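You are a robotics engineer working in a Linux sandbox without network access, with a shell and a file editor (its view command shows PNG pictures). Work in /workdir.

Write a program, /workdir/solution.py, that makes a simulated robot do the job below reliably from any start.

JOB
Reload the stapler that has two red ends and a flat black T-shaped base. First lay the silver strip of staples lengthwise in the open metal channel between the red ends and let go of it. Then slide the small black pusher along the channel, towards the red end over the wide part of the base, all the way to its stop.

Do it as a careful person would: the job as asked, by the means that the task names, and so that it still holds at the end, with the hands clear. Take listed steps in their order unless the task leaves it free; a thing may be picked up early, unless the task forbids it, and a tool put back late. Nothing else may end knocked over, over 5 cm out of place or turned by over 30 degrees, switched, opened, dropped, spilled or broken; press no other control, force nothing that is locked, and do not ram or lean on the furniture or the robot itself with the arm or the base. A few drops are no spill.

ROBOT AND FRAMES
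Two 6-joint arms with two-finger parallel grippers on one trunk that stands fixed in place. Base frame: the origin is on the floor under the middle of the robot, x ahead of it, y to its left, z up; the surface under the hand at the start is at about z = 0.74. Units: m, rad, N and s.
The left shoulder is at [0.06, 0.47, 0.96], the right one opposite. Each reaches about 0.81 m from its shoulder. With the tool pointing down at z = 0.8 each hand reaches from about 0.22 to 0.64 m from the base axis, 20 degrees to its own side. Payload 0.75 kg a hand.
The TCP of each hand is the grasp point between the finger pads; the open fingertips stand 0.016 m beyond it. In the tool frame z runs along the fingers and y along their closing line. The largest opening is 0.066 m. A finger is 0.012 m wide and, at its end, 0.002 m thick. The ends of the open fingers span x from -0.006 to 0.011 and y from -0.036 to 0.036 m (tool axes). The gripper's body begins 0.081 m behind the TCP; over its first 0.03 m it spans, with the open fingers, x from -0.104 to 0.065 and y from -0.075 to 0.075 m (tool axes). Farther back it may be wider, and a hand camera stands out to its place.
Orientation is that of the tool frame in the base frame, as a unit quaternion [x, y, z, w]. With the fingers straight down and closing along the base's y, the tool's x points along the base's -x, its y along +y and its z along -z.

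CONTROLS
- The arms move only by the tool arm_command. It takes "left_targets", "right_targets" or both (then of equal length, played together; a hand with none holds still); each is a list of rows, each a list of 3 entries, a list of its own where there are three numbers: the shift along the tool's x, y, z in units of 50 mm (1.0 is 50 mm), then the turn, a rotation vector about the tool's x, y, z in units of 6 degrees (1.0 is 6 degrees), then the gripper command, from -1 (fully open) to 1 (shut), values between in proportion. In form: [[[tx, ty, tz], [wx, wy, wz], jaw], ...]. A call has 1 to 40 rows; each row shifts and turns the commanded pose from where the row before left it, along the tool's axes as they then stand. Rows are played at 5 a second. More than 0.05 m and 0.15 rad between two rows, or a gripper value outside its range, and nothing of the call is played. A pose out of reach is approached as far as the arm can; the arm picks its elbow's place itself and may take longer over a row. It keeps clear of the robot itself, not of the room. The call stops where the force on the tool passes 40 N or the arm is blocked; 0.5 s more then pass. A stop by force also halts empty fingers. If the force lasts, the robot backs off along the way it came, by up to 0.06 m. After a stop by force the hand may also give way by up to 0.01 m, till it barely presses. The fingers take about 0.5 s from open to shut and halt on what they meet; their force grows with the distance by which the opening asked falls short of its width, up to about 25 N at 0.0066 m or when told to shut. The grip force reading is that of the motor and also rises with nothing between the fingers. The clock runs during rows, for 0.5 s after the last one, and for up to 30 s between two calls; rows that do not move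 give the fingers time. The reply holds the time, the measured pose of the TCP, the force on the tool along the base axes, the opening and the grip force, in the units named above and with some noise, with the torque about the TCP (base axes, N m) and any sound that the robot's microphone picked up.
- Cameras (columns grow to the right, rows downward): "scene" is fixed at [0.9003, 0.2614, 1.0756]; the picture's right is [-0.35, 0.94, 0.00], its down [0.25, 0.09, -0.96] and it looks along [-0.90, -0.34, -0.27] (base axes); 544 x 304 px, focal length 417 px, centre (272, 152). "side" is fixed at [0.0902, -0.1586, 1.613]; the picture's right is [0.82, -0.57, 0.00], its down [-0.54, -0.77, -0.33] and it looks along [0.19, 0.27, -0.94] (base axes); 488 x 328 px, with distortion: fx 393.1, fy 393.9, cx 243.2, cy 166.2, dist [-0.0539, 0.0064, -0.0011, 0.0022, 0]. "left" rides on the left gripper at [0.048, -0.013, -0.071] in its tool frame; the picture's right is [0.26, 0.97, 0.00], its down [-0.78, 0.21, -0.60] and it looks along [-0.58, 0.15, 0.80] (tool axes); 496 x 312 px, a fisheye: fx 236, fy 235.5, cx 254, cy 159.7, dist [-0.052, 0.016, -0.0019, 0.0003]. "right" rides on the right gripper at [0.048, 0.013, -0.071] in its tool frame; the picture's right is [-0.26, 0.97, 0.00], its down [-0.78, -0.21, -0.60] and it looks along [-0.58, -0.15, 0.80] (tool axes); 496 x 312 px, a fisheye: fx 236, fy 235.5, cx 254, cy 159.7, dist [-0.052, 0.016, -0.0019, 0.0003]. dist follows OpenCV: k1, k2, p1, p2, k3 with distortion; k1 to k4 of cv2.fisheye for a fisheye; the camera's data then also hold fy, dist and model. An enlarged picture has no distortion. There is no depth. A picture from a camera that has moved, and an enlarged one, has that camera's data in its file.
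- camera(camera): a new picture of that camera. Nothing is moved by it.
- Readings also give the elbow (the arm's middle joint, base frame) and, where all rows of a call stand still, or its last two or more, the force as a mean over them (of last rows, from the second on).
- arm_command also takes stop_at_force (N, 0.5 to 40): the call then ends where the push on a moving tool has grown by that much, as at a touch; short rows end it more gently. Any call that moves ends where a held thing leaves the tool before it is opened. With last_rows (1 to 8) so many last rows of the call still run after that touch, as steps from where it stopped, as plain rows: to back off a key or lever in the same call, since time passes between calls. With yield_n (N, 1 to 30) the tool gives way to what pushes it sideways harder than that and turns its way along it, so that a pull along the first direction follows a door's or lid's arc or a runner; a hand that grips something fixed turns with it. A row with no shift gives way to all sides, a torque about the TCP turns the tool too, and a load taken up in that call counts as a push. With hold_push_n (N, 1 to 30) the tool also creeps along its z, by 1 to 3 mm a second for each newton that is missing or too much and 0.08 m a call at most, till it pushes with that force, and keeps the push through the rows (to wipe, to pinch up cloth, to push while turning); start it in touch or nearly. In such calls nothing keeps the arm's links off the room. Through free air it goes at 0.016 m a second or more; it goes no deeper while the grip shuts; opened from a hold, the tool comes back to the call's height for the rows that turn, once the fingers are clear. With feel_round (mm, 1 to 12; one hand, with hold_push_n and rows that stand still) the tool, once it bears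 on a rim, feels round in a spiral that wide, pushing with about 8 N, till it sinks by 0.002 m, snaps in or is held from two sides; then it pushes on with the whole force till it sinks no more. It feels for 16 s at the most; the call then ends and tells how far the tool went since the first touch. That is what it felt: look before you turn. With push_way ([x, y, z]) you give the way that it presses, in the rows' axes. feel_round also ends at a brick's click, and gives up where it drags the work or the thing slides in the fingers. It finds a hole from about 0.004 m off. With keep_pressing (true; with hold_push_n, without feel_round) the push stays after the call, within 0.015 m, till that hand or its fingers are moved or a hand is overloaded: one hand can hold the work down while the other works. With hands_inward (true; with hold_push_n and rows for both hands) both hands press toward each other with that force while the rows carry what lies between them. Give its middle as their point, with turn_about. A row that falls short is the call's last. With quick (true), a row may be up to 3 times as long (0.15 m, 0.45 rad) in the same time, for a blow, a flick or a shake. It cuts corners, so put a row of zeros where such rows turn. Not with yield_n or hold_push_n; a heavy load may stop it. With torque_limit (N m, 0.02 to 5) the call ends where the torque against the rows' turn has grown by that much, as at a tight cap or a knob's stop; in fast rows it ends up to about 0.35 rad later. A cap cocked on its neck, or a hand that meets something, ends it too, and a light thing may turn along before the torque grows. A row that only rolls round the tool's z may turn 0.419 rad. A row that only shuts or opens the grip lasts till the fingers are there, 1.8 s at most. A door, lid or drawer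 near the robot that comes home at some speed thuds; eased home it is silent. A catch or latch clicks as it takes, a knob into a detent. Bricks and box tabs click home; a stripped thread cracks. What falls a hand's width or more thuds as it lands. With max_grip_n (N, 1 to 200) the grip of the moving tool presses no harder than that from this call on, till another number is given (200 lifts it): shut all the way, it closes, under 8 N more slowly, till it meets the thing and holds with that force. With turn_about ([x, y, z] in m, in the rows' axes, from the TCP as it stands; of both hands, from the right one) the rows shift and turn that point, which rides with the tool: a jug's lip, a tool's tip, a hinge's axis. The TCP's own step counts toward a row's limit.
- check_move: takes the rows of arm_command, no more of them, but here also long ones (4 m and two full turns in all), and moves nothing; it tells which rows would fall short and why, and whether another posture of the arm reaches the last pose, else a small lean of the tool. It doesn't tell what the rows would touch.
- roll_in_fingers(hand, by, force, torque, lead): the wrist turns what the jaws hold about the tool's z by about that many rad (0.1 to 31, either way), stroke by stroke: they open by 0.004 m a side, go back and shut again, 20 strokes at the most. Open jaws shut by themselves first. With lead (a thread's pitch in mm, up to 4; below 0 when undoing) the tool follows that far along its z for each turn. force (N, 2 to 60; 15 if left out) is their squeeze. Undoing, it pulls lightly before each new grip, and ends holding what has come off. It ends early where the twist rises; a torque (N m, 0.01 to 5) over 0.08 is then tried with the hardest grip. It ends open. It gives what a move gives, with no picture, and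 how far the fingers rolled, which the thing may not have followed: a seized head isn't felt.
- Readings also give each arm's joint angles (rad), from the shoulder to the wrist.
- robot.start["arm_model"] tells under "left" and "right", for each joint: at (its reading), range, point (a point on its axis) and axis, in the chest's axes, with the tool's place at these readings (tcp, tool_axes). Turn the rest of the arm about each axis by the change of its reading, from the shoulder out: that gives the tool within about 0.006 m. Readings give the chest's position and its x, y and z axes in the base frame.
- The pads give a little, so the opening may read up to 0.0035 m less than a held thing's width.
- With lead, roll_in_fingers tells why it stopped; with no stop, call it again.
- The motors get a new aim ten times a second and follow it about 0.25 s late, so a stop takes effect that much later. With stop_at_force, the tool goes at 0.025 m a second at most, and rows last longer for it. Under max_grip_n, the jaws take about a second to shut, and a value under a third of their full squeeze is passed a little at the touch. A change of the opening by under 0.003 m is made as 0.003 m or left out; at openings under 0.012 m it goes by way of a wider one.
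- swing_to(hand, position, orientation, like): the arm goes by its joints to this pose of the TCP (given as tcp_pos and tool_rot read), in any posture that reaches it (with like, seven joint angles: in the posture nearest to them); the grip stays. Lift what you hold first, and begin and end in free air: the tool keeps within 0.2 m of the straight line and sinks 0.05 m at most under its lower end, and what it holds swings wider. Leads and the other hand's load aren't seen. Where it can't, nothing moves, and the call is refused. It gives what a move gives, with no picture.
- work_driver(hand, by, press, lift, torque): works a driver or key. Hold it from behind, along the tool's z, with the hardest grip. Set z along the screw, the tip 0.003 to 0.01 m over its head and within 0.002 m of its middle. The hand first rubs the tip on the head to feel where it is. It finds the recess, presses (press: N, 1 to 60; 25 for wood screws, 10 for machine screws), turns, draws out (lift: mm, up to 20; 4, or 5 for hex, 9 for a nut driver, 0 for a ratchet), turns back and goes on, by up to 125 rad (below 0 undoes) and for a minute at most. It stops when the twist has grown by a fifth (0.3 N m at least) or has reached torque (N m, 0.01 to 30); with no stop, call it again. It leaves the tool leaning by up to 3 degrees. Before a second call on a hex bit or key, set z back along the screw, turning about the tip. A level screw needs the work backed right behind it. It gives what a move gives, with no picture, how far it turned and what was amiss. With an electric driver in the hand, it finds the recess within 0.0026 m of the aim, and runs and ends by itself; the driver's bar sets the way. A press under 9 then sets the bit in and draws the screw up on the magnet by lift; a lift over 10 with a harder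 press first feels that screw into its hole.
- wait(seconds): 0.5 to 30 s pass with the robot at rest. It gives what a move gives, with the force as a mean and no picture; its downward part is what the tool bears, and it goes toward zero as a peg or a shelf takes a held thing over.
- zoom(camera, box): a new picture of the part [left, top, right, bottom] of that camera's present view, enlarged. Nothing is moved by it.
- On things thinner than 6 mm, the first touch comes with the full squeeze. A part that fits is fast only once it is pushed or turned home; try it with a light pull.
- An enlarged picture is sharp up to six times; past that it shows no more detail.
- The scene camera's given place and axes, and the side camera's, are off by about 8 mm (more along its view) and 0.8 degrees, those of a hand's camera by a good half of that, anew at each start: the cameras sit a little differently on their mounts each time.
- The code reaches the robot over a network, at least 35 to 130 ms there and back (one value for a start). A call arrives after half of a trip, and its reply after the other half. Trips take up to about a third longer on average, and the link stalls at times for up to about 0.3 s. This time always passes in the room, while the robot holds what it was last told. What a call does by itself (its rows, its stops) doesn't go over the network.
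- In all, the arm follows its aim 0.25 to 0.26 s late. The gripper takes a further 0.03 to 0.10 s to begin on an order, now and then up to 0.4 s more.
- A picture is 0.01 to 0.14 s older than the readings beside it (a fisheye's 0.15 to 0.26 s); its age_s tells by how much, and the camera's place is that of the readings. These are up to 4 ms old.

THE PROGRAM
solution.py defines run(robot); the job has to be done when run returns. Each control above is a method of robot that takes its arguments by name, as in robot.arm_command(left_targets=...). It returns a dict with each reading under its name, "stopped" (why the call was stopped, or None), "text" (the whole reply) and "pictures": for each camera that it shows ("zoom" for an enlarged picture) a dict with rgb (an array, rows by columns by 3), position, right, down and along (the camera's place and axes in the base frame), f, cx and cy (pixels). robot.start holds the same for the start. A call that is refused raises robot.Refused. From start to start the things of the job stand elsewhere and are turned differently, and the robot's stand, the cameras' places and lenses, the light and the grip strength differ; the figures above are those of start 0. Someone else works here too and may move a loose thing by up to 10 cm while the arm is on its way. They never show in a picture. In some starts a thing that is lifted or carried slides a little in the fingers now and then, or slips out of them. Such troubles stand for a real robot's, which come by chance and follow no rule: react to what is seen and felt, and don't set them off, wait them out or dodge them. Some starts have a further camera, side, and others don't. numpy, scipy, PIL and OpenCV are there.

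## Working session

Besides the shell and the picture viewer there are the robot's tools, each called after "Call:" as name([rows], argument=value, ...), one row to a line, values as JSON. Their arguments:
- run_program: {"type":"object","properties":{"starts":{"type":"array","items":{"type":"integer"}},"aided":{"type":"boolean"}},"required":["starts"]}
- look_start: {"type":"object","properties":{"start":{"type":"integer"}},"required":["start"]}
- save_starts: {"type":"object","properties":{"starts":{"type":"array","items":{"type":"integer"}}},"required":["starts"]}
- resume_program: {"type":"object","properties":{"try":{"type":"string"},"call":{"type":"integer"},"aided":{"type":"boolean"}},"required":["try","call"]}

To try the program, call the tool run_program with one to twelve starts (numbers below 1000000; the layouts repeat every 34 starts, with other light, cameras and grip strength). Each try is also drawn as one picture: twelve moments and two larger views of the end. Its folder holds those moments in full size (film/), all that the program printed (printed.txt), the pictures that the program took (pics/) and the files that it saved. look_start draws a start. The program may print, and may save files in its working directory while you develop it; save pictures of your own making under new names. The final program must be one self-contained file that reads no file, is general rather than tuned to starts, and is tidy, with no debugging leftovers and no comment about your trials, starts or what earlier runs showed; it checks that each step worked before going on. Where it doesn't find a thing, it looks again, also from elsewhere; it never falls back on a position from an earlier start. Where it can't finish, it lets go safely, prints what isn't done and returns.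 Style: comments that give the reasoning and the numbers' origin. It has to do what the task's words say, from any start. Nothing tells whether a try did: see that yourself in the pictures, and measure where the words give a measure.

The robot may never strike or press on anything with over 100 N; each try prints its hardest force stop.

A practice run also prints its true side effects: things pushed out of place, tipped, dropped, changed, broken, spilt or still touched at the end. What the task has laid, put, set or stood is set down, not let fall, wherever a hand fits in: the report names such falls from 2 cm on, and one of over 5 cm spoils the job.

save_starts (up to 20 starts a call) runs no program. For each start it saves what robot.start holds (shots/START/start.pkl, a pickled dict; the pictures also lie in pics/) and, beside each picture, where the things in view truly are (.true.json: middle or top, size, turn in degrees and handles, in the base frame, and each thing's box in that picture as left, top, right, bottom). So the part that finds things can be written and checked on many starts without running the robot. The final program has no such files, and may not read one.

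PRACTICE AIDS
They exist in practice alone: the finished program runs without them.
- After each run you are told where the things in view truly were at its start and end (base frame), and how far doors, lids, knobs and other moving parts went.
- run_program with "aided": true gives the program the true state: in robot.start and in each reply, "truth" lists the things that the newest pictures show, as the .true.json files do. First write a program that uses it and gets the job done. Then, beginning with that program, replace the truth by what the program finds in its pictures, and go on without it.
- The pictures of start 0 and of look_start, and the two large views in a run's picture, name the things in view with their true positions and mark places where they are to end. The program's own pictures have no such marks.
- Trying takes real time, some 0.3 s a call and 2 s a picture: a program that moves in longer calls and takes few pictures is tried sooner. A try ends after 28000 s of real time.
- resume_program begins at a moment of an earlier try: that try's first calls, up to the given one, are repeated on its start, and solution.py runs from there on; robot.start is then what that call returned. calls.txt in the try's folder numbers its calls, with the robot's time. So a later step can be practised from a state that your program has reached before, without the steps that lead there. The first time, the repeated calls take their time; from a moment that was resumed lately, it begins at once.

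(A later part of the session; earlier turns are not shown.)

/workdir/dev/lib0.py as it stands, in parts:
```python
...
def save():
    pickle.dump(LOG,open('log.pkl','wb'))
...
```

Call:
run_program(starts=[1042,1043,1044,1045,1046,1047,1048,1049,1050,1051,1052,1053])

```text
start 1042: the program ran to its end; ended at 112 s after 62 calls; force stops 0; side effects: none; picture: runs/019_start1042/film.png
truly, at the start (base frame, m): staple strip middle [0.282, 0.279, 0.744], turned 177.0 degrees; booklet stapler staple channel top [0.34, -0.08, 0.776], turned 180.0 degrees; booklet stapler staple pusher middle [0.34, -0.15, 0.793], slid to 0.0 (shut 0.0, open 0.046); rubber stamp middle [0.5, -0.27, 0.753], turned -90.0 degrees; booklet stapler arm middle [0.34, -0.01, 0.785], turned to -0.0 degrees (shut 0.0, open 5.0); rubber stamp middle [0.44, -0.34, 0.753], turned -84.0 degrees; booklet stapler middle [0.34, -0.05, 0.765], turned 180.0 degrees; gift tag middle [0.633, -0.19, 0.741], turned -85.0 degrees; open ink pad middle [0.62, -0.32, 0.747], turned -90.0 degrees; gift tag middle [0.633, -0.1, 0.741], turned -94.0 degrees; card blank middle [0.46, 0.26, 0.741], turned -91.0 degrees; ink cube middle [0.54, 0.12, 0.755], turned -100.0 degrees; envelope middle [0.46, -0.49, 0.741], turned -88.0 degrees
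truly, at the end (base frame, m): staple strip middle [0.339, -0.048, 0.78], turned 180.0 degrees; booklet stapler staple channel top [0.339, -0.08, 0.776], turned 180.0 degrees; booklet stapler staple pusher middle [0.339, -0.104, 0.793], slid to 0.0459 (shut 0.0, open 0.046); envelope middle [0.46, -0.49, 0.741], turned -88.0 degrees; card blank middle [0.46, 0.42, 0.741], turned -88.0 degrees; rubber stamp middle [0.44, -0.34, 0.753], turned -84.0 degrees; card scrap middle [0.47, 0.59, 0.741], turned -80.0 degrees; card blank middle [0.46, 0.26, 0.741], turned -91.0 degrees; rubber stamp middle [0.5, -0.27, 0.753], turned -90.0 degrees; card scrap middle [0.46, 0.67, 0.742], turned -65.0 degrees; powdered card middle [0.47, -0.67, 0.741], turned -92.0 degrees; card scrap middle [0.47, 0.68, 0.741], turned -110.0 degrees; die press die lid middle [0.6, 0.626, 0.8], turned to -0.7 degrees (shut 0.0, open 115.0); die press cutting plate middle [0.6, 0.63, 0.791], slid to 0.0 (shut 0.0, open 0.28); card scrap middle [0.64, -0.45, 0.741], turned -105.0 degrees; open ink pad middle [0.62, -0.32, 0.747], turned -90.0 degrees
truly, parts that move: booklet stapler staple pusher slides from 0 (shut) to 46 (open) mm: 0 at the start, 0 to 45.9 on the way, 45.9 at the end; booklet stapler arm turns from 0 (shut) to 5 (open) degrees: -0 at the start, -0 to -0 on the way, -0 at the end; die press die lid turns from 0 (shut) to 115 (open) degrees: -0.7 at the start, -0.7 to -0.7 on the way, -0.7 at the end; die press cutting plate slides from 0 (shut) to 280 (open) mm: 0 at the start, 0 to 0 on the way, 0 at the end; stamp platform lid turns from 0 (shut) to 168 (open) degrees: -0.8 at the start, -0.8 to -0.8 on the way, -0.8 at the end
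Done: the strip lies in the channel and the pusher is at its stop.

start 1043: the program ran to its end; ended at 126 s after 73 calls; force stops 0; side effects: none; picture: runs/019_start1043/film.png
truly, at the start (base frame, m): staple strip middle [0.33, 0.273, 0.744], turned 99.0 degrees; booklet stapler staple channel top [0.34, -0.08, 0.776], turned 180.0 degrees; booklet stapler staple pusher middle [0.34, -0.15, 0.793], slid to 0.0 (shut 0.0, open 0.046); booklet stapler arm middle [0.34, -0.01, 0.785], turned to -0.0 degrees (shut 0.0, open 5.0); booklet stapler middle [0.34, -0.05, 0.765], turned 180.0 degrees; card blank middle [0.46, 0.26, 0.741], turned -91.0 degrees; ink cube middle [0.54, 0.12, 0.755], turned -100.0 degrees; rubber stamp middle [0.44, -0.34, 0.753], turned -84.0 degrees; rubber stamp middle [0.5, -0.27, 0.753], turned -90.0 degrees; card blank middle [0.46, 0.42, 0.741], turned -88.0 degrees; card blank middle [0.62, 0.3, 0.741], turned -91.0 degrees; gift tag middle [0.633, -0.19, 0.741], turned -85.0 degrees
truly, at the end (base frame, m): staple strip middle [0.341, -0.048, 0.78], turned -180.0 degrees; booklet stapler staple channel top [0.341, -0.08, 0.776], turned -180.0 degrees; booklet stapler staple pusher middle [0.341, -0.104, 0.793], slid to 0.046 (shut 0.0, open 0.046); rubber stamp middle [0.44, -0.34, 0.753], turned -84.0 degrees; card blank middle [0.46, 0.42, 0.741], turned -88.0 degrees; envelope middle [0.46, -0.49, 0.741], turned -88.0 degrees; card scrap middle [0.47, 0.59, 0.741], turned -80.0 degrees; card blank middle [0.46, 0.26, 0.741], turned -91.0 degrees; rubber stamp middle [0.5, -0.27, 0.753], turned -90.0 degrees; card scrap middle [0.46, 0.67, 0.742], turned -65.0 degrees; powdered card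 middle [0.47, -0.67, 0.741], turned -92.0 degrees; card scrap middle [0.47, 0.68, 0.741], turned -110.0 degrees; die press die lid middle [0.6, 0.626, 0.8], turned to -0.7 degrees (shut 0.0, open 115.0); die press cutting plate middle [0.6, 0.63, 0.791], slid to 0.0 (shut 0.0, open 0.28); card scrap middle [0.64, -0.45, 0.741], turned -105.0 degrees; open ink pad middle [0.62, -0.32, 0.747], turned -90.0 degrees
truly, parts that move: booklet stapler staple pusher slides from 0 (shut) to 46 (open) mm: 0 at the start, 0 to 46 on the way, 46 at the end; booklet stapler arm turns from 0 (shut) to 5 (open) degrees: -0 at the start, -0 to -0 on the way, -0 at the end; die press die lid turns from 0 (shut) to 115 (open) degrees: -0.7 at the start, -0.7 to -0.7 on the way, -0.7 at the end; die press cutting plate slides from 0 (shut) to 280 (open) mm: 0 at the start, 0 to 0 on the way, 0 at the end; die press crank turns from 0 (shut) to 360 (open) degrees: 0 at the start, 0 to 0 on the way, 0 at the end; stamp platform lid turns from 0 (shut) to 168 (open) degrees: -0.8 at the start, -0.8 to -0.8 on the way, -0.8 at the end
Setback: the strip is not where it was
Done: the strip lies in the channel and the pusher is at its stop.

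start 1044: the program ran to its end; ended at 180 s after 105 calls; force stops 0; side effects: none; picture: runs/019_start1044/film.png
truly, at the start (base frame, m): staple strip middle [0.588, 0.258, 0.744], turned -142.0 degrees; booklet stapler staple channel top [0.396, -0.085, 0.776], turned 135.0 degrees; booklet stapler staple pusher middle [0.346, -0.134, 0.793], slid to 0.0 (shut 0.0, open 0.046); booklet stapler arm middle [0.446, -0.035, 0.785], turned to -0.0 degrees (shut 0.0, open 5.0); rubber stamp middle [0.283, -0.339, 0.753], turned -129.0 degrees; rubber stamp middle [0.375, -0.332, 0.753], turned -135.0 degrees; booklet stapler middle [0.417, -0.064, 0.765], turned 135.0 degrees; gift tag middle [0.526, -0.37, 0.741], turned -130.0 degrees; open ink pad middle [0.424, -0.453, 0.747], turned -135.0 degrees; gift tag middle [0.589, -0.306, 0.741], turned -139.0 degrees; envelope middle [0.191, -0.46, 0.741], turned -133.0 degrees
truly, at the end (base frame, m): staple strip middle [0.42, -0.063, 0.78], turned -45.0 degrees; booklet stapler staple channel top [0.396, -0.085, 0.776], turned 135.0 degrees; booklet stapler staple pusher middle [0.379, -0.102, 0.793], slid to 0.046 (shut 0.0, open 0.046); open ink pad middle [0.424, -0.453, 0.747], turned -135.0 degrees; rubber stamp middle [0.283, -0.339, 0.753], turned -129.0 degrees; rubber stamp middle [0.375, -0.332, 0.753], turned -135.0 degrees; card scrap middle [0.346, -0.559, 0.741], turned -150.0 degrees; envelope middle [0.191, -0.46, 0.741], turned -133.0 degrees; gift tag middle [0.526, -0.37, 0.741], turned -130.0 degrees; corner rounder lever middle [0.558, -0.646, 0.912], turned to -0.0 degrees (shut 0.0, open 46.0); wax seal stamp middle [0.318, -0.7, 0.782], turned -135.0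 degrees; corner rounder ram middle [0.571, -0.655, 0.822], slid to -0.0 (shut 0.0, open 0.024); wax spoon middle [0.437, -0.719, 0.796], turned -135.0 degrees; corner rounder middle [0.566, -0.594, 0.8], turned -127.0 degrees; gift tag middle [0.589, -0.306, 0.741], turned -139.0 degrees; powdered card middle [0.071, -0.594, 0.741], turned -137.0 degrees
truly, parts that move: booklet stapler staple pusher slides from 0 (shut) to 46 (open) mm: 0 at the start, 0 to 46 on the way, 46 at the end; booklet stapler arm turns from 0 (shut) to 5 (open) degrees: -0 at the start, -0 to -0 on the way, -0 at the end; corner rounder lever turns from 0 (shut) to 46 (open) degrees: -0 at the start, -0 to -0 on the way, -0 at the end; eyelet press lever turns from 0 (shut) to 46 (open) degrees: -0 at the start, -0 to -0 on the way, -0 at the end; corner rounder ram slides from 0 (shut) to 24 (open) mm: -0 at the start, -0 to -0 on the way, -0 at the end; stamp platform lid turns from 0 (shut) to 168 (open) degrees: -0.8 at the start, -0.8 to -0.8 on the way, -0.8 at the end
Done: the strip lies in the channel and the pusher is at its stop.

start 1045: the program ran to its end; ended at 151 s after 106 calls; force stops 0; side effects: none; picture: runs/019_start1045/film.png
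truly, at the start (base frame, m): staple strip middle [0.251, 0.153, 0.744], turned -15.0 degrees; booklet stapler staple channel top [0.34, -0.13, 0.776], turned 180.0 degrees; booklet stapler staple pusher middle [0.34, -0.2, 0.793], slid to 0.0 (shut 0.0, open 0.046); booklet stapler arm middle [0.34, -0.06, 0.785], turned to -0.0 degrees (shut 0.0, open 5.0); booklet stapler middle [0.34, -0.1, 0.765], turned 180.0 degrees; ink cube middle [0.54, 0.07, 0.755], turned -100.0 degrees; rubber stamp middle [0.44, -0.39, 0.753], turned -84.0 degrees; card blank middle [0.46, 0.21, 0.741], turned -91.0 degrees; rubber stamp middle [0.5, -0.32, 0.753], turned -90.0 degrees; envelope middle [0.46, -0.54, 0.741], turned -88.0 degrees; open ink pad middle [0.62, -0.37, 0.747], turned -90.0 degrees; card scrap middle [0.64, -0.5, 0.741], turned -105.0 degrees; gift tag middle [0.633, -0.24, 0.741], turned -85.0 degrees; card blank middle [0.46, 0.37, 0.741], turned -88.0 degrees; card blank middle [0.62, 0.25, 0.741], turned -91.0 degrees; stamp platform lid middle [0.702, 0.04, 0.762], turned to -0.8 degrees (shut 0.0, open 168.0)
truly, at the end (base frame, m): staple strip middle [0.339, -0.096, 0.78], turned 0.0 degrees; booklet stapler staple channel top [0.34, -0.128, 0.776], turned 180.0 degrees; booklet stapler staple pusher middle [0.34, -0.152, 0.793], slid to 0.046 (shut 0.0, open 0.046); rubber stamp middle [0.44, -0.39, 0.753], turned -84.0 degrees; card blank middle [0.46, 0.37, 0.741], turned -88.0 degrees; envelope middle [0.46, -0.54, 0.741], turned -88.0 degrees; card scrap middle [0.47, 0.54, 0.741], turned -80.0 degrees; rubber stamp middle [0.5, -0.32, 0.753], turned -90.0 degrees; card scrap middle [0.46, 0.62, 0.742], turned -65.0 degrees; card scrap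 middle [0.47, 0.63, 0.741], turned -110.0 degrees; die press die lid middle [0.6, 0.576, 0.8], turned to -0.7 degrees (shut 0.0, open 115.0); die press cutting plate middle [0.6, 0.58, 0.791], slid to 0.0 (shut 0.0, open 0.28); card blank middle [0.46, 0.21, 0.741], turned -91.0 degrees; open ink pad middle [0.62, -0.37, 0.747], turned -90.0 degrees; powdered card middle [0.47, -0.72, 0.741], turned -92.0 degrees; card scrap middle [0.64, -0.5, 0.741], turned -105.0 degrees
truly, parts that move: booklet stapler staple pusher slides from 0 (shut) to 46 (open) mm: 0 at the start, 0 to 46 on the way, 46 at the end; booklet stapler arm turns from 0 (shut) to 5 (open) degrees: -0 at the start, -0 to -0 on the way, -0 at the end; stamp platform lid turns from 0 (shut) to 168 (open) degrees: -0.8 at the start, -0.8 to -0.8 on the way, -0.8 at the end; die press die lid turns from 0 (shut) to 115 (open) degrees: -0.7 at the start, -0.7 to -0.7 on the way, -0.7 at the end; die press cutting plate slides from 0 (shut) to 280 (open) mm: 0 at the start, 0 to 0 on the way, 0 at the end
Done: the strip lies in the channel and the pusher is at its stop.

start 1046: the program ran to its end; ended at 104 s after 59 calls; force stops 0; side effects: none; picture: runs/019_start1046/film.png
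truly, at the start (base frame, m): staple strip middle [0.283, 0.321, 0.744], turned 88.0 degrees; booklet stapler staple channel top [0.34, -0.08, 0.776], turned 180.0 degrees; booklet stapler staple pusher middle [0.34, -0.15, 0.793], slid to 0.0 (shut 0.0, open 0.046); booklet stapler arm middle [0.34, -0.01, 0.785], turned to -0.0 degrees (shut 0.0, open 5.0); booklet stapler middle [0.34, -0.05, 0.765], turned 180.0 degrees; card blank middle [0.46, 0.26, 0.741], turned -91.0 degrees; ink cube middle [0.54, 0.12, 0.755], turned -100.0 degrees; rubber stamp middle [0.5, -0.27, 0.753], turned -90.0 degrees; rubber stamp middle [0.44, -0.34, 0.753], turned -84.0 degrees; card blank middle [0.46, 0.42, 0.741], turned -88.0 degrees
truly, at the end (base frame, m): staple strip middle [0.341, -0.047, 0.78], turned 180.0 degrees; booklet stapler staple channel top [0.34, -0.079, 0.776], turned 180.0 degrees; booklet stapler staple pusher middle [0.34, -0.103, 0.793], slid to 0.046 (shut 0.0, open 0.046); envelope middle [0.46, -0.49, 0.741], turned -88.0 degrees; rubber stamp middle [0.44, -0.34, 0.753], turned -84.0 degrees; card blank middle [0.46, 0.42, 0.741], turned -88.0 degrees; card scrap middle [0.47, 0.59, 0.741], turned -80.0 degrees; card blank middle [0.46, 0.26, 0.741], turned -91.0 degrees; rubber stamp middle [0.5, -0.27, 0.753], turned -90.0 degrees; card scrap middle [0.46, 0.67, 0.742], turned -65.0 degrees; powdered card middle [0.47, -0.67, 0.741], turned -92.0 degrees; card scrap middle [0.47, 0.68, 0.741], turned -110.0 degrees; die press die lid middle [0.6, 0.626, 0.8], turned to -0.7 degrees (shut 0.0, open 115.0); die press cutting plate middle [0.6, 0.63, 0.791], slid to 0.0 (shut 0.0, open 0.28); card scrap middle [0.64, -0.45, 0.741], turned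 -105.0 degrees; open ink pad middle [0.62, -0.32, 0.747], turned -90.0 degrees
truly, parts that move: booklet stapler staple pusher slides from 0 (shut) to 46 (open) mm: 0 at the start, 0 to 46 on the way, 46 at the end; booklet stapler arm turns from 0 (shut) to 5 (open) degrees: -0 at the start, -0 to -0 on the way, -0 at the end; die press die lid turns from 0 (shut) to 115 (open) degrees: -0.7 at the start, -0.7 to -0.7 on the way, -0.7 at the end; die press cutting plate slides from 0 (shut) to 280 (open) mm: 0 at the start, 0 to 0 on the way, 0 at the end; die press crank turns from 0 (shut) to 360 (open) degrees: 0 at the start, 0 to 0 on the way, 0 at the end; stamp platform lid turns from 0 (shut) to 168 (open) degrees: -0.8 at the start, -0.8 to -0.8 on the way, -0.8 at the end
Done: the strip lies in the channel and the pusher is at its stop.

start 1047: the program ran to its end; ended at 118 s after 73 calls; force stops 0; side effects: none; picture: runs/019_start1047/film.png
truly, at the start (base frame, m): staple strip middle [0.308, 0.325, 0.744], turned -56.0 degrees; booklet stapler staple channel top [0.34, -0.03, 0.776], turned -180.0 degrees; booklet stapler staple pusher middle [0.34, -0.1, 0.793], slid to 0.0 (shut 0.0, open 0.046); booklet stapler arm middle [0.34, 0.04, 0.785], turned to -0.0 degrees (shut 0.0, open 5.0); booklet stapler middle [0.34, 0.0, 0.765], turned -180.0 degrees; rubber stamp middle [0.5, -0.22, 0.753], turned -90.0 degrees; rubber stamp middle [0.44, -0.29, 0.753], turned -84.0 degrees; ink cube middle [0.54, 0.17, 0.755], turned -100.0 degrees; card blank middle [0.46, 0.31, 0.741], turned -91.0 degrees; gift tag middle [0.633, -0.14, 0.741], turned -85.0 degrees; gift tag middle [0.633, -0.05, 0.741], turned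 -94.0 degrees; open ink pad middle [0.62, -0.27, 0.747], turned -90.0 degrees; envelope middle [0.46, -0.44, 0.741], turned -88.0 degrees
truly, at the end (base frame, m): staple strip middle [0.342, 0.002, 0.78], turned 1.0 degrees; booklet stapler staple channel top [0.34, -0.03, 0.776], turned -180.0 degrees; booklet stapler staple pusher middle [0.34, -0.054, 0.793], slid to 0.0459 (shut 0.0, open 0.046); envelope middle [0.46, -0.44, 0.741], turned -88.0 degrees; card blank middle [0.46, 0.47, 0.741], turned -88.0 degrees; rubber stamp middle [0.44, -0.29, 0.753], turned -84.0 degrees; card blank middle [0.46, 0.31, 0.741], turned -91.0 degrees; powdered card middle [0.47, -0.62, 0.741], turned -92.0 degrees; card scrap middle [0.47, 0.64, 0.741], turned -80.0 degrees; rubber stamp middle [0.5, -0.22, 0.753], turned -90.0 degrees; card scrap middle [0.46, 0.72, 0.742], turned -65.0 degrees; card blank middle [0.62, 0.35, 0.741], turned -91.0 degrees; card scrap middle [0.47, 0.73, 0.741], turned -110.0 degrees; card scrap middle [0.64, -0.4, 0.741], turned -105.0 degrees; die press die lid middle [0.6, 0.676, 0.8], turned to -0.7 degrees (shut 0.0, open 115.0); die press cutting plate middle [0.6, 0.68, 0.791], slid to 0.0 (shut 0.0, open 0.28)
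truly, parts that move: booklet stapler staple pusher slides from 0 (shut) to 46 (open) mm: 0 at the start, 0 to 45.9 on the way, 45.9 at the end; booklet stapler arm turns from 0 (shut) to 5 (open) degrees: -0 at the start, -0 to -0 on the way, -0 at the end; die press die lid turns from 0 (shut) to 115 (open) degrees: -0.7 at the start, -0.7 to -0.7 on the way, -0.7 at the end; die press cutting plate slides from 0 (shut) to 280 (open) mm: 0 at the start, 0 to 0 on the way, 0 at the end; stamp platform lid turns from 0 (shut) to 168 (open) degrees: -0.8 at the start, -0.8 to -0.8 on the way, -0.8 at the end
Done: the strip lies in the channel and the pusher is at its stop.

start 1048: the program ran to its end; ended at 119 s after 72 calls; force stops 0; side effects: none; picture: runs/019_start1048/film.png
truly, at the start (base frame, m): staple strip middle [0.319, 0.222, 0.744], turned -41.0 degrees; booklet stapler staple channel top [0.34, -0.08, 0.776], turned 180.0 degrees; booklet stapler staple pusher middle [0.34, -0.15, 0.793], slid to 0.0 (shut 0.0, open 0.046); booklet stapler arm middle [0.34, -0.01, 0.785], turned to -0.0 degrees (shut 0.0, open 5.0); ink cube middle [0.54, 0.12, 0.755], turned -100.0 degrees; card blank middle [0.46, 0.26, 0.741], turned -91.0 degrees; booklet stapler middle [0.34, -0.05, 0.765], turned 180.0 degrees; rubber stamp middle [0.5, -0.27, 0.753], turned -90.0 degrees; rubber stamp middle [0.44, -0.34, 0.753], turned -84.0 degrees; card blank middle [0.62, 0.3, 0.741], turned -91.0 degrees; card blank middle [0.46, 0.42, 0.741], turned -88.0 degrees; stamp platform lid middle [0.702, 0.09, 0.762], turned to -0.8 degrees (shut 0.0, open 168.0); stamp platform middle [0.71, 0.09, 0.753], turned -90.0 degrees; gift tag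 middle [0.633, -0.19, 0.741], turned -85.0 degrees; open ink pad middle [0.62, -0.32, 0.747], turned -90.0 degrees; gift tag middle [0.633, -0.1, 0.741], turned -94.0 degrees
truly, at the end (base frame, m): staple strip middle [0.339, -0.048, 0.78], turned 0.0 degrees; booklet stapler staple channel top [0.34, -0.08, 0.776], turned 180.0 degrees; booklet stapler staple pusher middle [0.34, -0.104, 0.793], slid to 0.046 (shut 0.0, open 0.046); card blank middle [0.46, 0.42, 0.741], turned -88.0 degrees; rubber stamp middle [0.44, -0.34, 0.753], turned -84.0 degrees; envelope middle [0.46, -0.49, 0.741], turned -88.0 degrees; card scrap middle [0.47, 0.59, 0.741], turned -80.0 degrees; card blank middle [0.46, 0.26, 0.741], turned -91.0 degrees; rubber stamp middle [0.5, -0.27, 0.753], turned -90.0 degrees; card scrap middle [0.46, 0.67, 0.742], turned -65.0 degrees; powdered card middle [0.47, -0.67, 0.741], turned -92.0 degrees; card scrap middle [0.47, 0.68, 0.741], turned -110.0 degrees; die press die lid middle [0.6, 0.626, 0.8], turned to -0.7 degrees (shut 0.0, open 115.0); die press cutting plate middle [0.6, 0.63, 0.791], slid to 0.0 (shut 0.0, open 0.28); card scrap middle [0.64, -0.45, 0.741], turned -105.0 degrees; open ink pad middle [0.62, -0.32, 0.747], turned -90.0 degrees
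truly, parts that move: booklet stapler staple pusher slides from 0 (shut) to 46 (open) mm: 0 at the start, 0 to 46 on the way, 46 at the end; booklet stapler arm turns from 0 (shut) to 5 (open) degrees: -0 at the start, -0 to -0 on the way, -0 at the end; stamp platform lid turns from 0 (shut) to 168 (open) degrees: -0.8 at the start, -0.8 to -0.8 on the way, -0.8 at the end; die press die lid turns from 0 (shut) to 115 (open) degrees: -0.7 at the start, -0.7 to -0.7 on the way, -0.7 at the end; die press cutting plate slides from 0 (shut) to 280 (open) mm: 0 at the start, 0 to 0 on the way, 0 at the end
Setback: the strip is not where it was
Done: the strip lies in the channel and the pusher is at its stop.

start 1049: the program ran to its end; ended at 124 s after 73 calls; force stops 0; side effects: none; picture: runs/019_start1049/film.png
truly, at the start (base frame, m): staple strip middle [0.287, 0.176, 0.744], turned 179.0 degrees; booklet stapler staple channel top [0.34, -0.08, 0.776], turned 180.0 degrees; booklet stapler staple pusher middle [0.34, -0.15, 0.793], slid to 0.0 (shut 0.0, open 0.046); booklet stapler arm middle [0.34, -0.01, 0.785], turned to -0.0 degrees (shut 0.0, open 5.0); rubber stamp middle [0.5, -0.27, 0.753], turned -90.0 degrees; rubber stamp middle [0.44, -0.34, 0.753], turned -84.0 degrees; booklet stapler middle [0.34, -0.05, 0.765], turned 180.0 degrees; ink cube middle [0.54, 0.12, 0.755], turned -100.0 degrees; card blank middle [0.46, 0.26, 0.741], turned -91.0 degrees; open ink pad middle [0.62, -0.32, 0.747], turned -90.0 degrees; gift tag middle [0.633, -0.19, 0.741], turned -85.0 degrees; envelope middle [0.46, -0.49, 0.741], turned -88.0 degrees; gift tag middle [0.633, -0.1, 0.741], turned -94.0 degrees; card scrap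 middle [0.64, -0.45, 0.741], turned -105.0 degrees; card blank middle [0.46, 0.42, 0.741], turned -88.0 degrees; card blank middle [0.62, 0.3, 0.741], turned -91.0 degrees
truly, at the end (base frame, m): staple strip middle [0.341, -0.048, 0.78], turned 180.0 degrees; booklet stapler staple channel top [0.34, -0.08, 0.776], turned 180.0 degrees; booklet stapler staple pusher middle [0.34, -0.104, 0.793], slid to 0.046 (shut 0.0, open 0.046); rubber stamp middle [0.44, -0.34, 0.753], turned -84.0 degrees; card blank middle [0.46, 0.42, 0.741], turned -88.0 degrees; envelope middle [0.46, -0.49, 0.741], turned -88.0 degrees; card scrap middle [0.47, 0.59, 0.741], turned -80.0 degrees; card blank middle [0.46, 0.26, 0.741], turned -91.0 degrees; rubber stamp middle [0.5, -0.27, 0.753], turned -90.0 degrees; card scrap middle [0.46, 0.67, 0.742], turned -65.0 degrees; powdered card middle [0.47, -0.67, 0.741], turned -92.0 degrees; card scrap middle [0.47, 0.68, 0.741], turned -110.0 degrees; die press die lid middle [0.6, 0.626, 0.8], turned to -0.7 degrees (shut 0.0, open 115.0); die press cutting plate middle [0.6, 0.63, 0.791], slid to 0.0 (shut 0.0, open 0.28); card scrap middle [0.64, -0.45, 0.741], turned -105.0 degrees; open ink pad middle [0.62, -0.32, 0.747], turned -90.0 degrees
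truly, parts that move: booklet stapler staple pusher slides from 0 (shut) to 46 (open) mm: 0 at the start, 0 to 46 on the way, 46 at the end; booklet stapler arm turns from 0 (shut) to 5 (open) degrees: -0 at the start, -0 to -0 on the way, -0 at the end; die press die lid turns from 0 (shut) to 115 (open) degrees: -0.7 at the start, -0.7 to -0.7 on the way, -0.7 at the end; die press cutting plate slides from 0 (shut) to 280 (open) mm: 0 at the start, 0 to 0 on the way, 0 at the end; stamp platform lid turns from 0 (shut) to 168 (open) degrees: -0.8 at the start, -0.8 to -0.8 on the way, -0.8 at the end
Setback: the strip is not where it was
Done: the strip lies in the channel and the pusher is at its stop.

start 1050: the program ran to its end; ended at 135 s after 80 calls; force stops 0; side effects: none; picture: runs/019_start1050/film.png
truly, at the start (base frame, m): staple strip middle [0.328, 0.194, 0.744], turned 25.0 degrees; booklet stapler staple channel top [0.34, -0.13, 0.776], turned 180.0 degrees; booklet stapler staple pusher middle [0.34, -0.2, 0.793], slid to 0.0 (shut 0.0, open 0.046); booklet stapler arm middle [0.34, -0.06, 0.785], turned to -0.0 degrees (shut 0.0, open 5.0); booklet stapler middle [0.34, -0.1, 0.765], turned 180.0 degrees; rubber stamp middle [0.5, -0.32, 0.753], turned -90.0 degrees; rubber stamp middle [0.44, -0.39, 0.753], turned -84.0 degrees; card blank middle [0.46, 0.21, 0.741], turned -91.0 degrees; ink cube middle [0.54, 0.07, 0.755], turned -100.0 degrees; gift tag middle [0.633, -0.24, 0.741], turned -85.0 degrees; gift tag middle [0.633, -0.15, 0.741], turned -94.0 degrees; open ink pad middle [0.62, -0.37, 0.747], turned -90.0 degrees; envelope middle [0.46, -0.54, 0.741], turned -88.0 degrees
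truly, at the end (base frame, m): staple strip middle [0.338, -0.098, 0.78], turned 180.0 degrees; booklet stapler staple channel top [0.34, -0.13, 0.776], turned 180.0 degrees; booklet stapler staple pusher middle [0.34, -0.154, 0.793], slid to 0.046 (shut 0.0, open 0.046); rubber stamp middle [0.44, -0.39, 0.753], turned -84.0 degrees; card blank middle [0.46, 0.37, 0.741], turned -88.0 degrees; envelope middle [0.46, -0.54, 0.741], turned -88.0 degrees; card scrap middle [0.47, 0.54, 0.741], turned -80.0 degrees; rubber stamp middle [0.5, -0.32, 0.753], turned -90.0 degrees; card scrap middle [0.46, 0.62, 0.742], turned -65.0 degrees; card scrap middle [0.47, 0.63, 0.741], turned -110.0 degrees; die press die lid middle [0.6, 0.576, 0.8], turned to -0.7 degrees (shut 0.0, open 115.0); die press cutting plate middle [0.6, 0.58, 0.791], slid to 0.0 (shut 0.0, open 0.28); card blank middle [0.46, 0.21, 0.741], turned -91.0 degrees; open ink pad middle [0.62, -0.37, 0.747], turned -90.0 degrees; powdered card middle [0.47, -0.72, 0.741], turned -92.0 degrees; card scrap middle [0.64, -0.5, 0.741], turned -105.0 degrees
truly, parts that move: booklet stapler staple pusher slides from 0 (shut) to 46 (open) mm: 0 at the start, 0 to 46 on the way, 46 at the end; booklet stapler arm turns from 0 (shut) to 5 (open) degrees: -0 at the start, -0 to -0 on the way, -0 at the end; die press die lid turns from 0 (shut) to 115 (open) degrees: -0.7 at the start, -0.7 to -0.7 on the way, -0.7 at the end; die press cutting plate slides from 0 (shut) to 280 (open) mm: 0 at the start, 0 to 0 on the way, 0 at the end; die press crank turns from 0 (shut) to 360 (open) degrees: 0 at the start, 0 to 0 on the way, 0 at the end; stamp platform lid turns from 0 (shut) to 168 (open) degrees: -0.8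 at the start, -0.8 to -0.8 on the way, -0.8 at the end
Setback: the strip is not where it was
Done: the strip lies in the channel and the pusher is at its stop.

start 1051: the program ran to its end; ended at 119 s after 67 calls; force stops 0; side effects: none; picture: runs/019_start1051/film.png
truly, at the start (base frame, m): staple strip middle [0.297, 0.214, 0.744], turned 89.0 degrees; booklet stapler staple channel top [0.34, -0.08, 0.776], turned 180.0 degrees; booklet stapler staple pusher middle [0.34, -0.15, 0.793], slid to 0.0 (shut 0.0, open 0.046); booklet stapler arm middle [0.34, -0.01, 0.785], turned to -0.0 degrees (shut 0.0, open 5.0); booklet stapler middle [0.34, -0.05, 0.765], turned 180.0 degrees; rubber stamp middle [0.5, -0.27, 0.753], turned -90.0 degrees; rubber stamp middle [0.44, -0.34, 0.753], turned -84.0 degrees; ink cube middle [0.54, 0.12, 0.755], turned -100.0 degrees; card blank middle [0.46, 0.26, 0.741], turned -91.0 degrees; gift tag middle [0.633, -0.19, 0.741], turned -85.0 degrees; open ink pad middle [0.62, -0.32, 0.747], turned -90.0 degrees; gift tag middle [0.633, -0.1, 0.741], turned -94.0 degrees; envelope middle [0.46, -0.49, 0.741], turned -88.0 degrees; card blank middle [0.46, 0.42, 0.741], turned -88.0 degrees; card blank middle [0.62, 0.3, 0.741], turned -91.0 degrees; stamp platform lid middle [0.702, 0.09, 0.762], turned to -0.8 degrees (shut 0.0, open 168.0)
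truly, at the end (base frame, m): staple strip middle [0.339, -0.047, 0.78], turned 180.0 degrees; booklet stapler staple channel top [0.339, -0.079, 0.776], turned 180.0 degrees; booklet stapler staple pusher middle [0.339, -0.103, 0.793], slid to 0.046 (shut 0.0, open 0.046); envelope middle [0.46, -0.49, 0.741], turned -88.0 degrees; rubber stamp middle [0.44, -0.34, 0.753], turned -84.0 degrees; card blank middle [0.46, 0.42, 0.741], turned -88.0 degrees; card scrap middle [0.47, 0.59, 0.741], turned -80.0 degrees; card blank middle [0.46, 0.26, 0.741], turned -91.0 degrees; rubber stamp middle [0.5, -0.27, 0.753], turned -90.0 degrees; powdered card middle [0.47, -0.67, 0.741], turned -92.0 degrees; card scrap middle [0.46, 0.67, 0.742], turned -65.0 degrees; card scrap middle [0.47, 0.68, 0.741], turned -110.0 degrees; die press die lid middle [0.6, 0.626, 0.8], turned to -0.7 degrees (shut 0.0, open 115.0); die press cutting plate middle [0.6, 0.63, 0.791], slid to 0.0 (shut 0.0, open 0.28); card scrap middle [0.64, -0.45, 0.741], turned -105.0 degrees; open ink pad middle [0.62, -0.32, 0.747], turned -90.0 degrees
truly, parts that move: booklet stapler staple pusher slides from 0 (shut) to 46 (open) mm: 0 at the start, 0 to 46 on the way, 46 at the end; booklet stapler arm turns from 0 (shut) to 5 (open) degrees: -0 at the start, -0 to -0 on the way, -0 at the end; stamp platform lid turns from 0 (shut) to 168 (open) degrees: -0.8 at the start, -0.8 to -0.8 on the way, -0.8 at the end; die press die lid turns from 0 (shut) to 115 (open) degrees: -0.7 at the start, -0.7 to -0.7 on the way, -0.7 at the end; die press cutting plate slides from 0 (shut) to 280 (open) mm: 0 at the start, 0 to 0 on the way, 0 at the end
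Done: the strip lies in the channel and the pusher is at its stop.

start 1052: the program ran to its end; ended at 197 s after 137 calls; force stops 0; side effects: none; picture: runs/019_start1052/film.png
truly, at the start (base frame, m): staple strip middle [0.489, 0.216, 0.744], turned 16.0 degrees; booklet stapler staple channel top [0.396, -0.085, 0.776], turned 135.0 degrees; booklet stapler staple pusher middle [0.346, -0.134, 0.793], slid to 0.0 (shut 0.0, open 0.046); booklet stapler arm middle [0.446, -0.035, 0.785], turned to -0.0 degrees (shut 0.0, open 5.0); rubber stamp middle [0.375, -0.332, 0.753], turned -135.0 degrees; booklet stapler middle [0.417, -0.064, 0.765], turned 135.0 degrees; rubber stamp middle [0.283, -0.339, 0.753], turned -129.0 degrees; gift tag middle [0.526, -0.37, 0.741], turned -130.0 degrees; open ink pad middle [0.424, -0.453, 0.747], turned -135.0 degrees; gift tag middle [0.589, -0.306, 0.741], turned -139.0 degrees; eyelet press lever middle [0.708, -0.453, 0.941], turned to -0.0 degrees (shut 0.0, open 46.0); envelope middle [0.191, -0.46, 0.741], turned -133.0 degrees; card scrap middle [0.346, -0.559, 0.741], turned -150.0 degrees; ink cube middle [0.679, -0.085, 0.755], turned -145.0 degrees; corner rounder lever middle [0.558, -0.646, 0.912], turned to -0.0 degrees (shut 0.0, open 46.0)
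truly, at the end (base frame, m): staple strip middle [0.446, -0.012, 0.756], turned 141.0 degrees; booklet stapler staple channel top [0.396, -0.085, 0.776], turned 135.0 degrees; booklet stapler staple pusher middle [0.346, -0.134, 0.793], slid to 0.0 (shut 0.0, open 0.046); open ink pad middle [0.424, -0.453, 0.747], turned -135.0 degrees; rubber stamp middle [0.283, -0.339, 0.753], turned -129.0 degrees; rubber stamp middle [0.375, -0.332, 0.753], turned -135.0 degrees; card scrap middle [0.346, -0.559, 0.741], turned -150.0 degrees; envelope middle [0.191, -0.46, 0.741], turned -133.0 degrees; gift tag middle [0.526, -0.37, 0.741], turned -130.0 degrees; corner rounder lever middle [0.558, -0.646, 0.912], turned to -0.0 degrees (shut 0.0, open 46.0); wax seal stamp middle [0.318, -0.7, 0.782], turned -135.0 degrees; corner rounder ram middle [0.571, -0.655, 0.822], slid to -0.0 (shut 0.0, open 0.024); wax spoon middle [0.437, -0.719, 0.796], turned -135.0 degrees; corner rounder middle [0.566, -0.594, 0.8], turned -127.0 degrees; gift tag middle [0.589, -0.306, 0.741], turned -139.0 degrees; powdered card middle [0.071, -0.594, 0.741], turned -137.0 degrees
truly, parts that move: booklet stapler staple pusher slides from 0 (shut) to 46 (open) mm: 0 at the start, 0 to 0 on the way, 0 at the end; booklet stapler arm turns from 0 (shut) to 5 (open) degrees: -0 at the start, -0 to -0 on the way, -0 at the end; eyelet press lever turns from 0 (shut) to 46 (open) degrees: -0 at the start, -0 to -0 on the way, -0 at the end; corner rounder lever turns from 0 (shut) to 46 (open) degrees: -0 at the start, -0 to -0 on the way, -0 at the end; corner rounder ram slides from 0 (shut) to 24 (open) mm: -0 at the start, -0 to -0 on the way, -0 at the end
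Setback: the strip is not where it was
Setback: neither hand can get at the strip and bring it to the stapler
Setback: neither hand can get at the strip and bring it to the stapler
Setback: neither hand can get at the strip and bring it to the stapler
Setback: neither hand can get at the strip and bring it to the stapler
Setback: neither hand can get at the strip and bring it to the stapler
Setback: neither hand can get at the strip and bring it to the stapler
Setback: neither hand can get at the strip and bring it to the stapler
Setback: neither hand can get at the strip and bring it to the stapler
Setback: neither hand can get at the strip and bring it to the stapler
Setback: neither hand can get at the strip and bring it to the stapler
Setback: neither hand can get at the strip and bring it to the stapler
Not done: the strip is not in the channel, and the pusher is not at its stop.

start 1053: the program ran to its end; ended at 106 s after 59 calls; force stops 0; side effects: none; picture: runs/019_start1053/film.png
truly, at the start (base frame, m): staple strip middle [0.317, 0.186, 0.744], turned -136.0 degrees; booklet stapler staple channel top [0.34, -0.08, 0.776], turned 180.0 degrees; booklet stapler staple pusher middle [0.34, -0.15, 0.793], slid to 0.0 (shut 0.0, open 0.046); booklet stapler arm middle [0.34, -0.01, 0.785], turned to -0.0 degrees (shut 0.0, open 5.0); rubber stamp middle [0.44, -0.34, 0.753], turned -84.0 degrees; rubber stamp middle [0.5, -0.27, 0.753], turned -90.0 degrees; booklet stapler middle [0.34, -0.05, 0.765], turned 180.0 degrees; ink cube middle [0.54, 0.12, 0.755], turned -100.0 degrees; card blank middle [0.46, 0.26, 0.741], turned -91.0 degrees; envelope middle [0.46, -0.49, 0.741], turned -88.0 degrees; open ink pad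 middle [0.62, -0.32, 0.747], turned -90.0 degrees; gift tag middle [0.633, -0.19, 0.741], turned -85.0 degrees; gift tag middle [0.633, -0.1, 0.741], turned -94.0 degrees; card scrap middle [0.64, -0.45, 0.741], turned -105.0 degrees; card blank middle [0.46, 0.42, 0.741], turned -88.0 degrees; card blank middle [0.62, 0.3, 0.741], turned -91.0 degrees
truly, at the end (base frame, m): staple strip middle [0.342, -0.048, 0.78], turned 0.0 degrees; booklet stapler staple channel top [0.339, -0.08, 0.776], turned 180.0 degrees; booklet stapler staple pusher middle [0.339, -0.104, 0.793], slid to 0.046 (shut 0.0, open 0.046); rubber stamp middle [0.44, -0.34, 0.753], turned -84.0 degrees; envelope middle [0.46, -0.49, 0.741], turned -88.0 degrees; card blank middle [0.46, 0.42, 0.741], turned -88.0 degrees; card scrap middle [0.47, 0.59, 0.741], turned -80.0 degrees; card blank middle [0.46, 0.26, 0.741], turned -91.0 degrees; rubber stamp middle [0.5, -0.27, 0.753], turned -90.0 degrees; card scrap middle [0.46, 0.67, 0.742], turned -65.0 degrees; powdered card middle [0.47, -0.67, 0.741], turned -92.0 degrees; card scrap middle [0.47, 0.68, 0.741], turned -110.0 degrees; die press die lid middle [0.6, 0.626, 0.8], turned to -0.7 degrees (shut 0.0, open 115.0); die press cutting plate middle [0.6, 0.63, 0.791], slid to 0.0 (shut 0.0, open 0.28); card scrap middle [0.64, -0.45, 0.741], turned -105.0 degrees; open ink pad middle [0.62, -0.32, 0.747], turned -90.0 degrees
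truly, parts that move: booklet stapler staple pusher slides from 0 (shut) to 46 (open) mm: 0 at the start, 0 to 46 on the way, 46 at the end; booklet stapler arm turns from 0 (shut) to 5 (open) degrees: -0 at the start, -0 to -0 on the way, -0 at the end; die press die lid turns from 0 (shut) to 115 (open) degrees: -0.7 at the start, -0.7 to -0.7 on the way, -0.7 at the end; die press cutting plate slides from 0 (shut) to 280 (open) mm: 0 at the start, 0 to 0 on the way, 0 at the end; stamp platform lid turns from 0 (shut) to 168 (open) degrees: -0.8 at the start, -0.8 to -0.8 on the way, -0.8 at the end
Done: the strip lies in the channel and the pusher is at its stop.
```

View /workdir/runs/019_start1052/film.png

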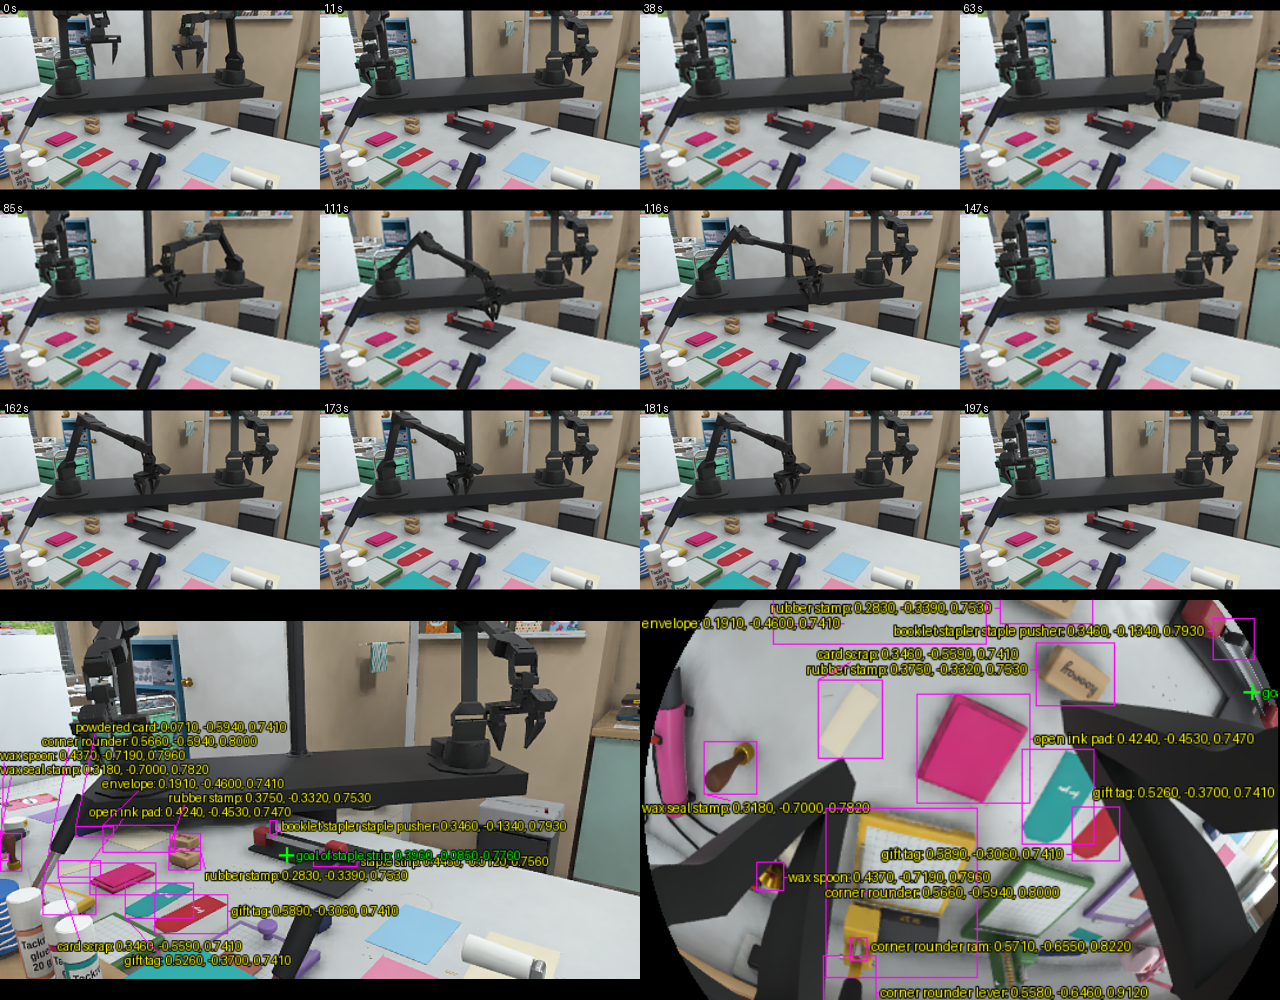

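```bash
cd /workdir && cat runs/019_start1052/calls.txt | sed -n 1,85p | awk '{printf "%s:%s:%s  ", $1,$2,substr($4,1,3)}'; echo; ls runs/019_start1052/pics | grep png | tr '\n' ' '; echo; cat runs/019_start1045/calls.txt | awk '{printf "%s:%s:%s ", $1,int($2),substr($4,1,1)}'
```

```text
1:5.6:arm  2:5.7:zoo  3:9.9:arm  4:10.0:zoo  5:10.2:cam  6:10.3:zoo  7:11.0:cam  8:11.5:zoo  9:27.6:arm  10:27.7:zoo  11:38.3:arm  12:40.1:arm  13:40.2:zoo  14:41.8:arm  15:45.2:arm  16:45.3:zoo  17:48.1:arm  18:48.2:zoo  19:50.1:arm  20:50.2:zoo  21:51.7:arm  22:54.5:arm  23:54.6:zoo  24:63.4:arm  25:69.4:arm  26:71.4:arm  27:73.2:arm  28:73.3:zoo  29:73.4:zoo  30:77.3:arm  31:77.4:zoo  32:77.5:zoo  33:80.2:arm  34:80.2:zoo  35:81.8:arm  36:84.5:arm  37:86.1:arm  38:96.1:arm  39:103.5:arm  40:103.6:zoo  41:105.2:arm  42:108.5:arm  43:108.5:zoo  44:111.0:arm  45:111.1:zoo  46:113.8:arm  47:115.2:arm  48:115.3:cam  49:115.4:zoo  50:116.0:cam  51:116.5:zoo  52:116.8:zoo  53:117.1:zoo  54:117.3:zoo  55:117.6:cam  56:118.1:zoo  57:118.3:zoo  58:118.6:zoo  59:118.9:zoo  60:120.5:arm  61:128.2:arm  62:134.6:arm  63:134.7:zoo  64:135.1:zoo  65:136.1:zoo  66:136.4:zoo  67:136.7:zoo  68:137.0:zoo  69:139.1:arm  70:139.2:zoo  71:139.6:zoo  72:146.8:arm  73:152.6:arm  74:152.6:zoo  75:153.3:zoo  76:153.6:zoo  77:154.3:cam  78:154.4:zoo  79:156.4:arm  80:156.4:zoo  81:157.1:zoo  82:157.4:zoo  83:158.1:cam  84:158.2:zoo  85:159.9:arm  
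000_left.png 000_right.png 000_scene.png 000_side.png 003_zoom.png 005_zoom.png 006_scene.png 007_zoom.png 008_scene.png 009_zoom.png 012_zoom.png 016_zoom.png 020_zoom.png 022_zoom.png 024_zoom.png 028_zoom.png 035_zoom.png 036_zoom.png 039_zoom.png 040_zoom.png 042_zoom.png 051_zoom.png 054_zoom.png 057_zoom.png 060_scene.png 061_zoom.png 062_scene.png 063_zoom.png 064_zoom.png 065_zoom.png 066_zoom.png 067_side.png 068_zoom.png 069_zoom.png 070_zoom.png 071_zoom.png 076_zoom.png 077_zoom.png 079_zoom.png 080_zoom.png 081_zoom.png 082_zoom.png 084_zoom.png 085_zoom.png 089_zoom.png 090_zoom.png 091_zoom.png 092_scene.png 093_zoom.png 095_zoom.png 096_zoom.png 097_zoom.png 098_scene.png 099_zoom.png 101_zoom.png 102_zoom.png 103_zoom.png 104_scene.png 105_zoom.png 107_zoom.png 108_zoom.png 109_zoom.png 110_scene.png 111_zoom.png 113_zoom.png 114_zoom.png 115_zoom.png 116_scene.png 117_zoom.png 119_zoom.png 120_zoom.png 121_zoom.png 122_scene.png 123_zoom.png 125_zoom.png 126_zoom.png 127_zoom.png 128_scene.png 129_zoom.png 131_zoom.png 132_zoom.png 133_zoom.png 134_scene.png 135_zoom.png 137_zoom.png 138_zoom.png 139_zoom.png 140_scene.png 141_zoom.png 143_zoom.png 144_zoom.png 145_zoom.png 146_scene.png 147_zoom.png 149_zoom.png 150_zoom.png 151_zoom.png 
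1:6:a 2:6:z 3:9:a 4:9:z 5:12:a 6:13:z 7:13:c 8:13:z 9:14:c 10:14:z 11:15:z 12:15:z 13:15:z 14:16:c 15:16:z 16:16:z 17:17:z 18:17:z 19:20:a 20:24:a 21:24:z 22:25:z 23:26:z 24:26:z 25:26:z 26:26:z 27:30:a 28:30:z 29:31:z 30:39:a 31:39:z 32:40:a 33:44:a 34:44:z 35:47:a 36:47:z 37:48:a 38:48:z 39:50:a 40:51:a 41:51:z 42:53:a 43:56:a 44:56:z 45:59:a 46:61:a 47:65:a 48:65:z 49:65:z 50:67:a 51:69:a 52:70:a 53:72:a 54:73:a 55:73:z 56:73:z 57:75:a 58:76:a 59:77:z 60:77:z 61:79:a 62:80:a 63:81:a 64:83:a 65:84:a 66:84:z 67:84:z 68:86:a 69:88:a 70:89:a 71:90:a 72:91:a 73:91:z 74:91:z 75:93:a 76:93:z 77:93:z 78:95:a 79:97:a 80:97:z 81:97:z 82:99:a 83:101:a 84:103:a 85:111:a 86:117:a 87:117:z 88:118:z 89:120:a 90:124:a 91:124:z 92:126:a 93:126:z 94:129:a 95:129:z 96:133:a 97:134:a 98:135:a 99:135:z 100:137:a 101:139:a 102:141:a 103:144:a 104:144:z 105:145:z 106:151:a 
```

```bash
cd /workdir && cp solution.py dev/solution_v19.py && python3 - <<'E'
from PIL import Image
d='runs/019_start1052/pics/'
ims=[Image.open(d+n+'_zoom.png').convert('RGB') for n in('054','057','091')]
ims=[i.resize((int(i.width*300/i.height),300)) for i in ims]
m=Image.new('RGB',(sum(i.width for i in ims),300));x=0
for i in ims: m.paste(i,(x,0));x+=i.width
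m.save('dev/m1.png')
E
```

```text
(no output)
```

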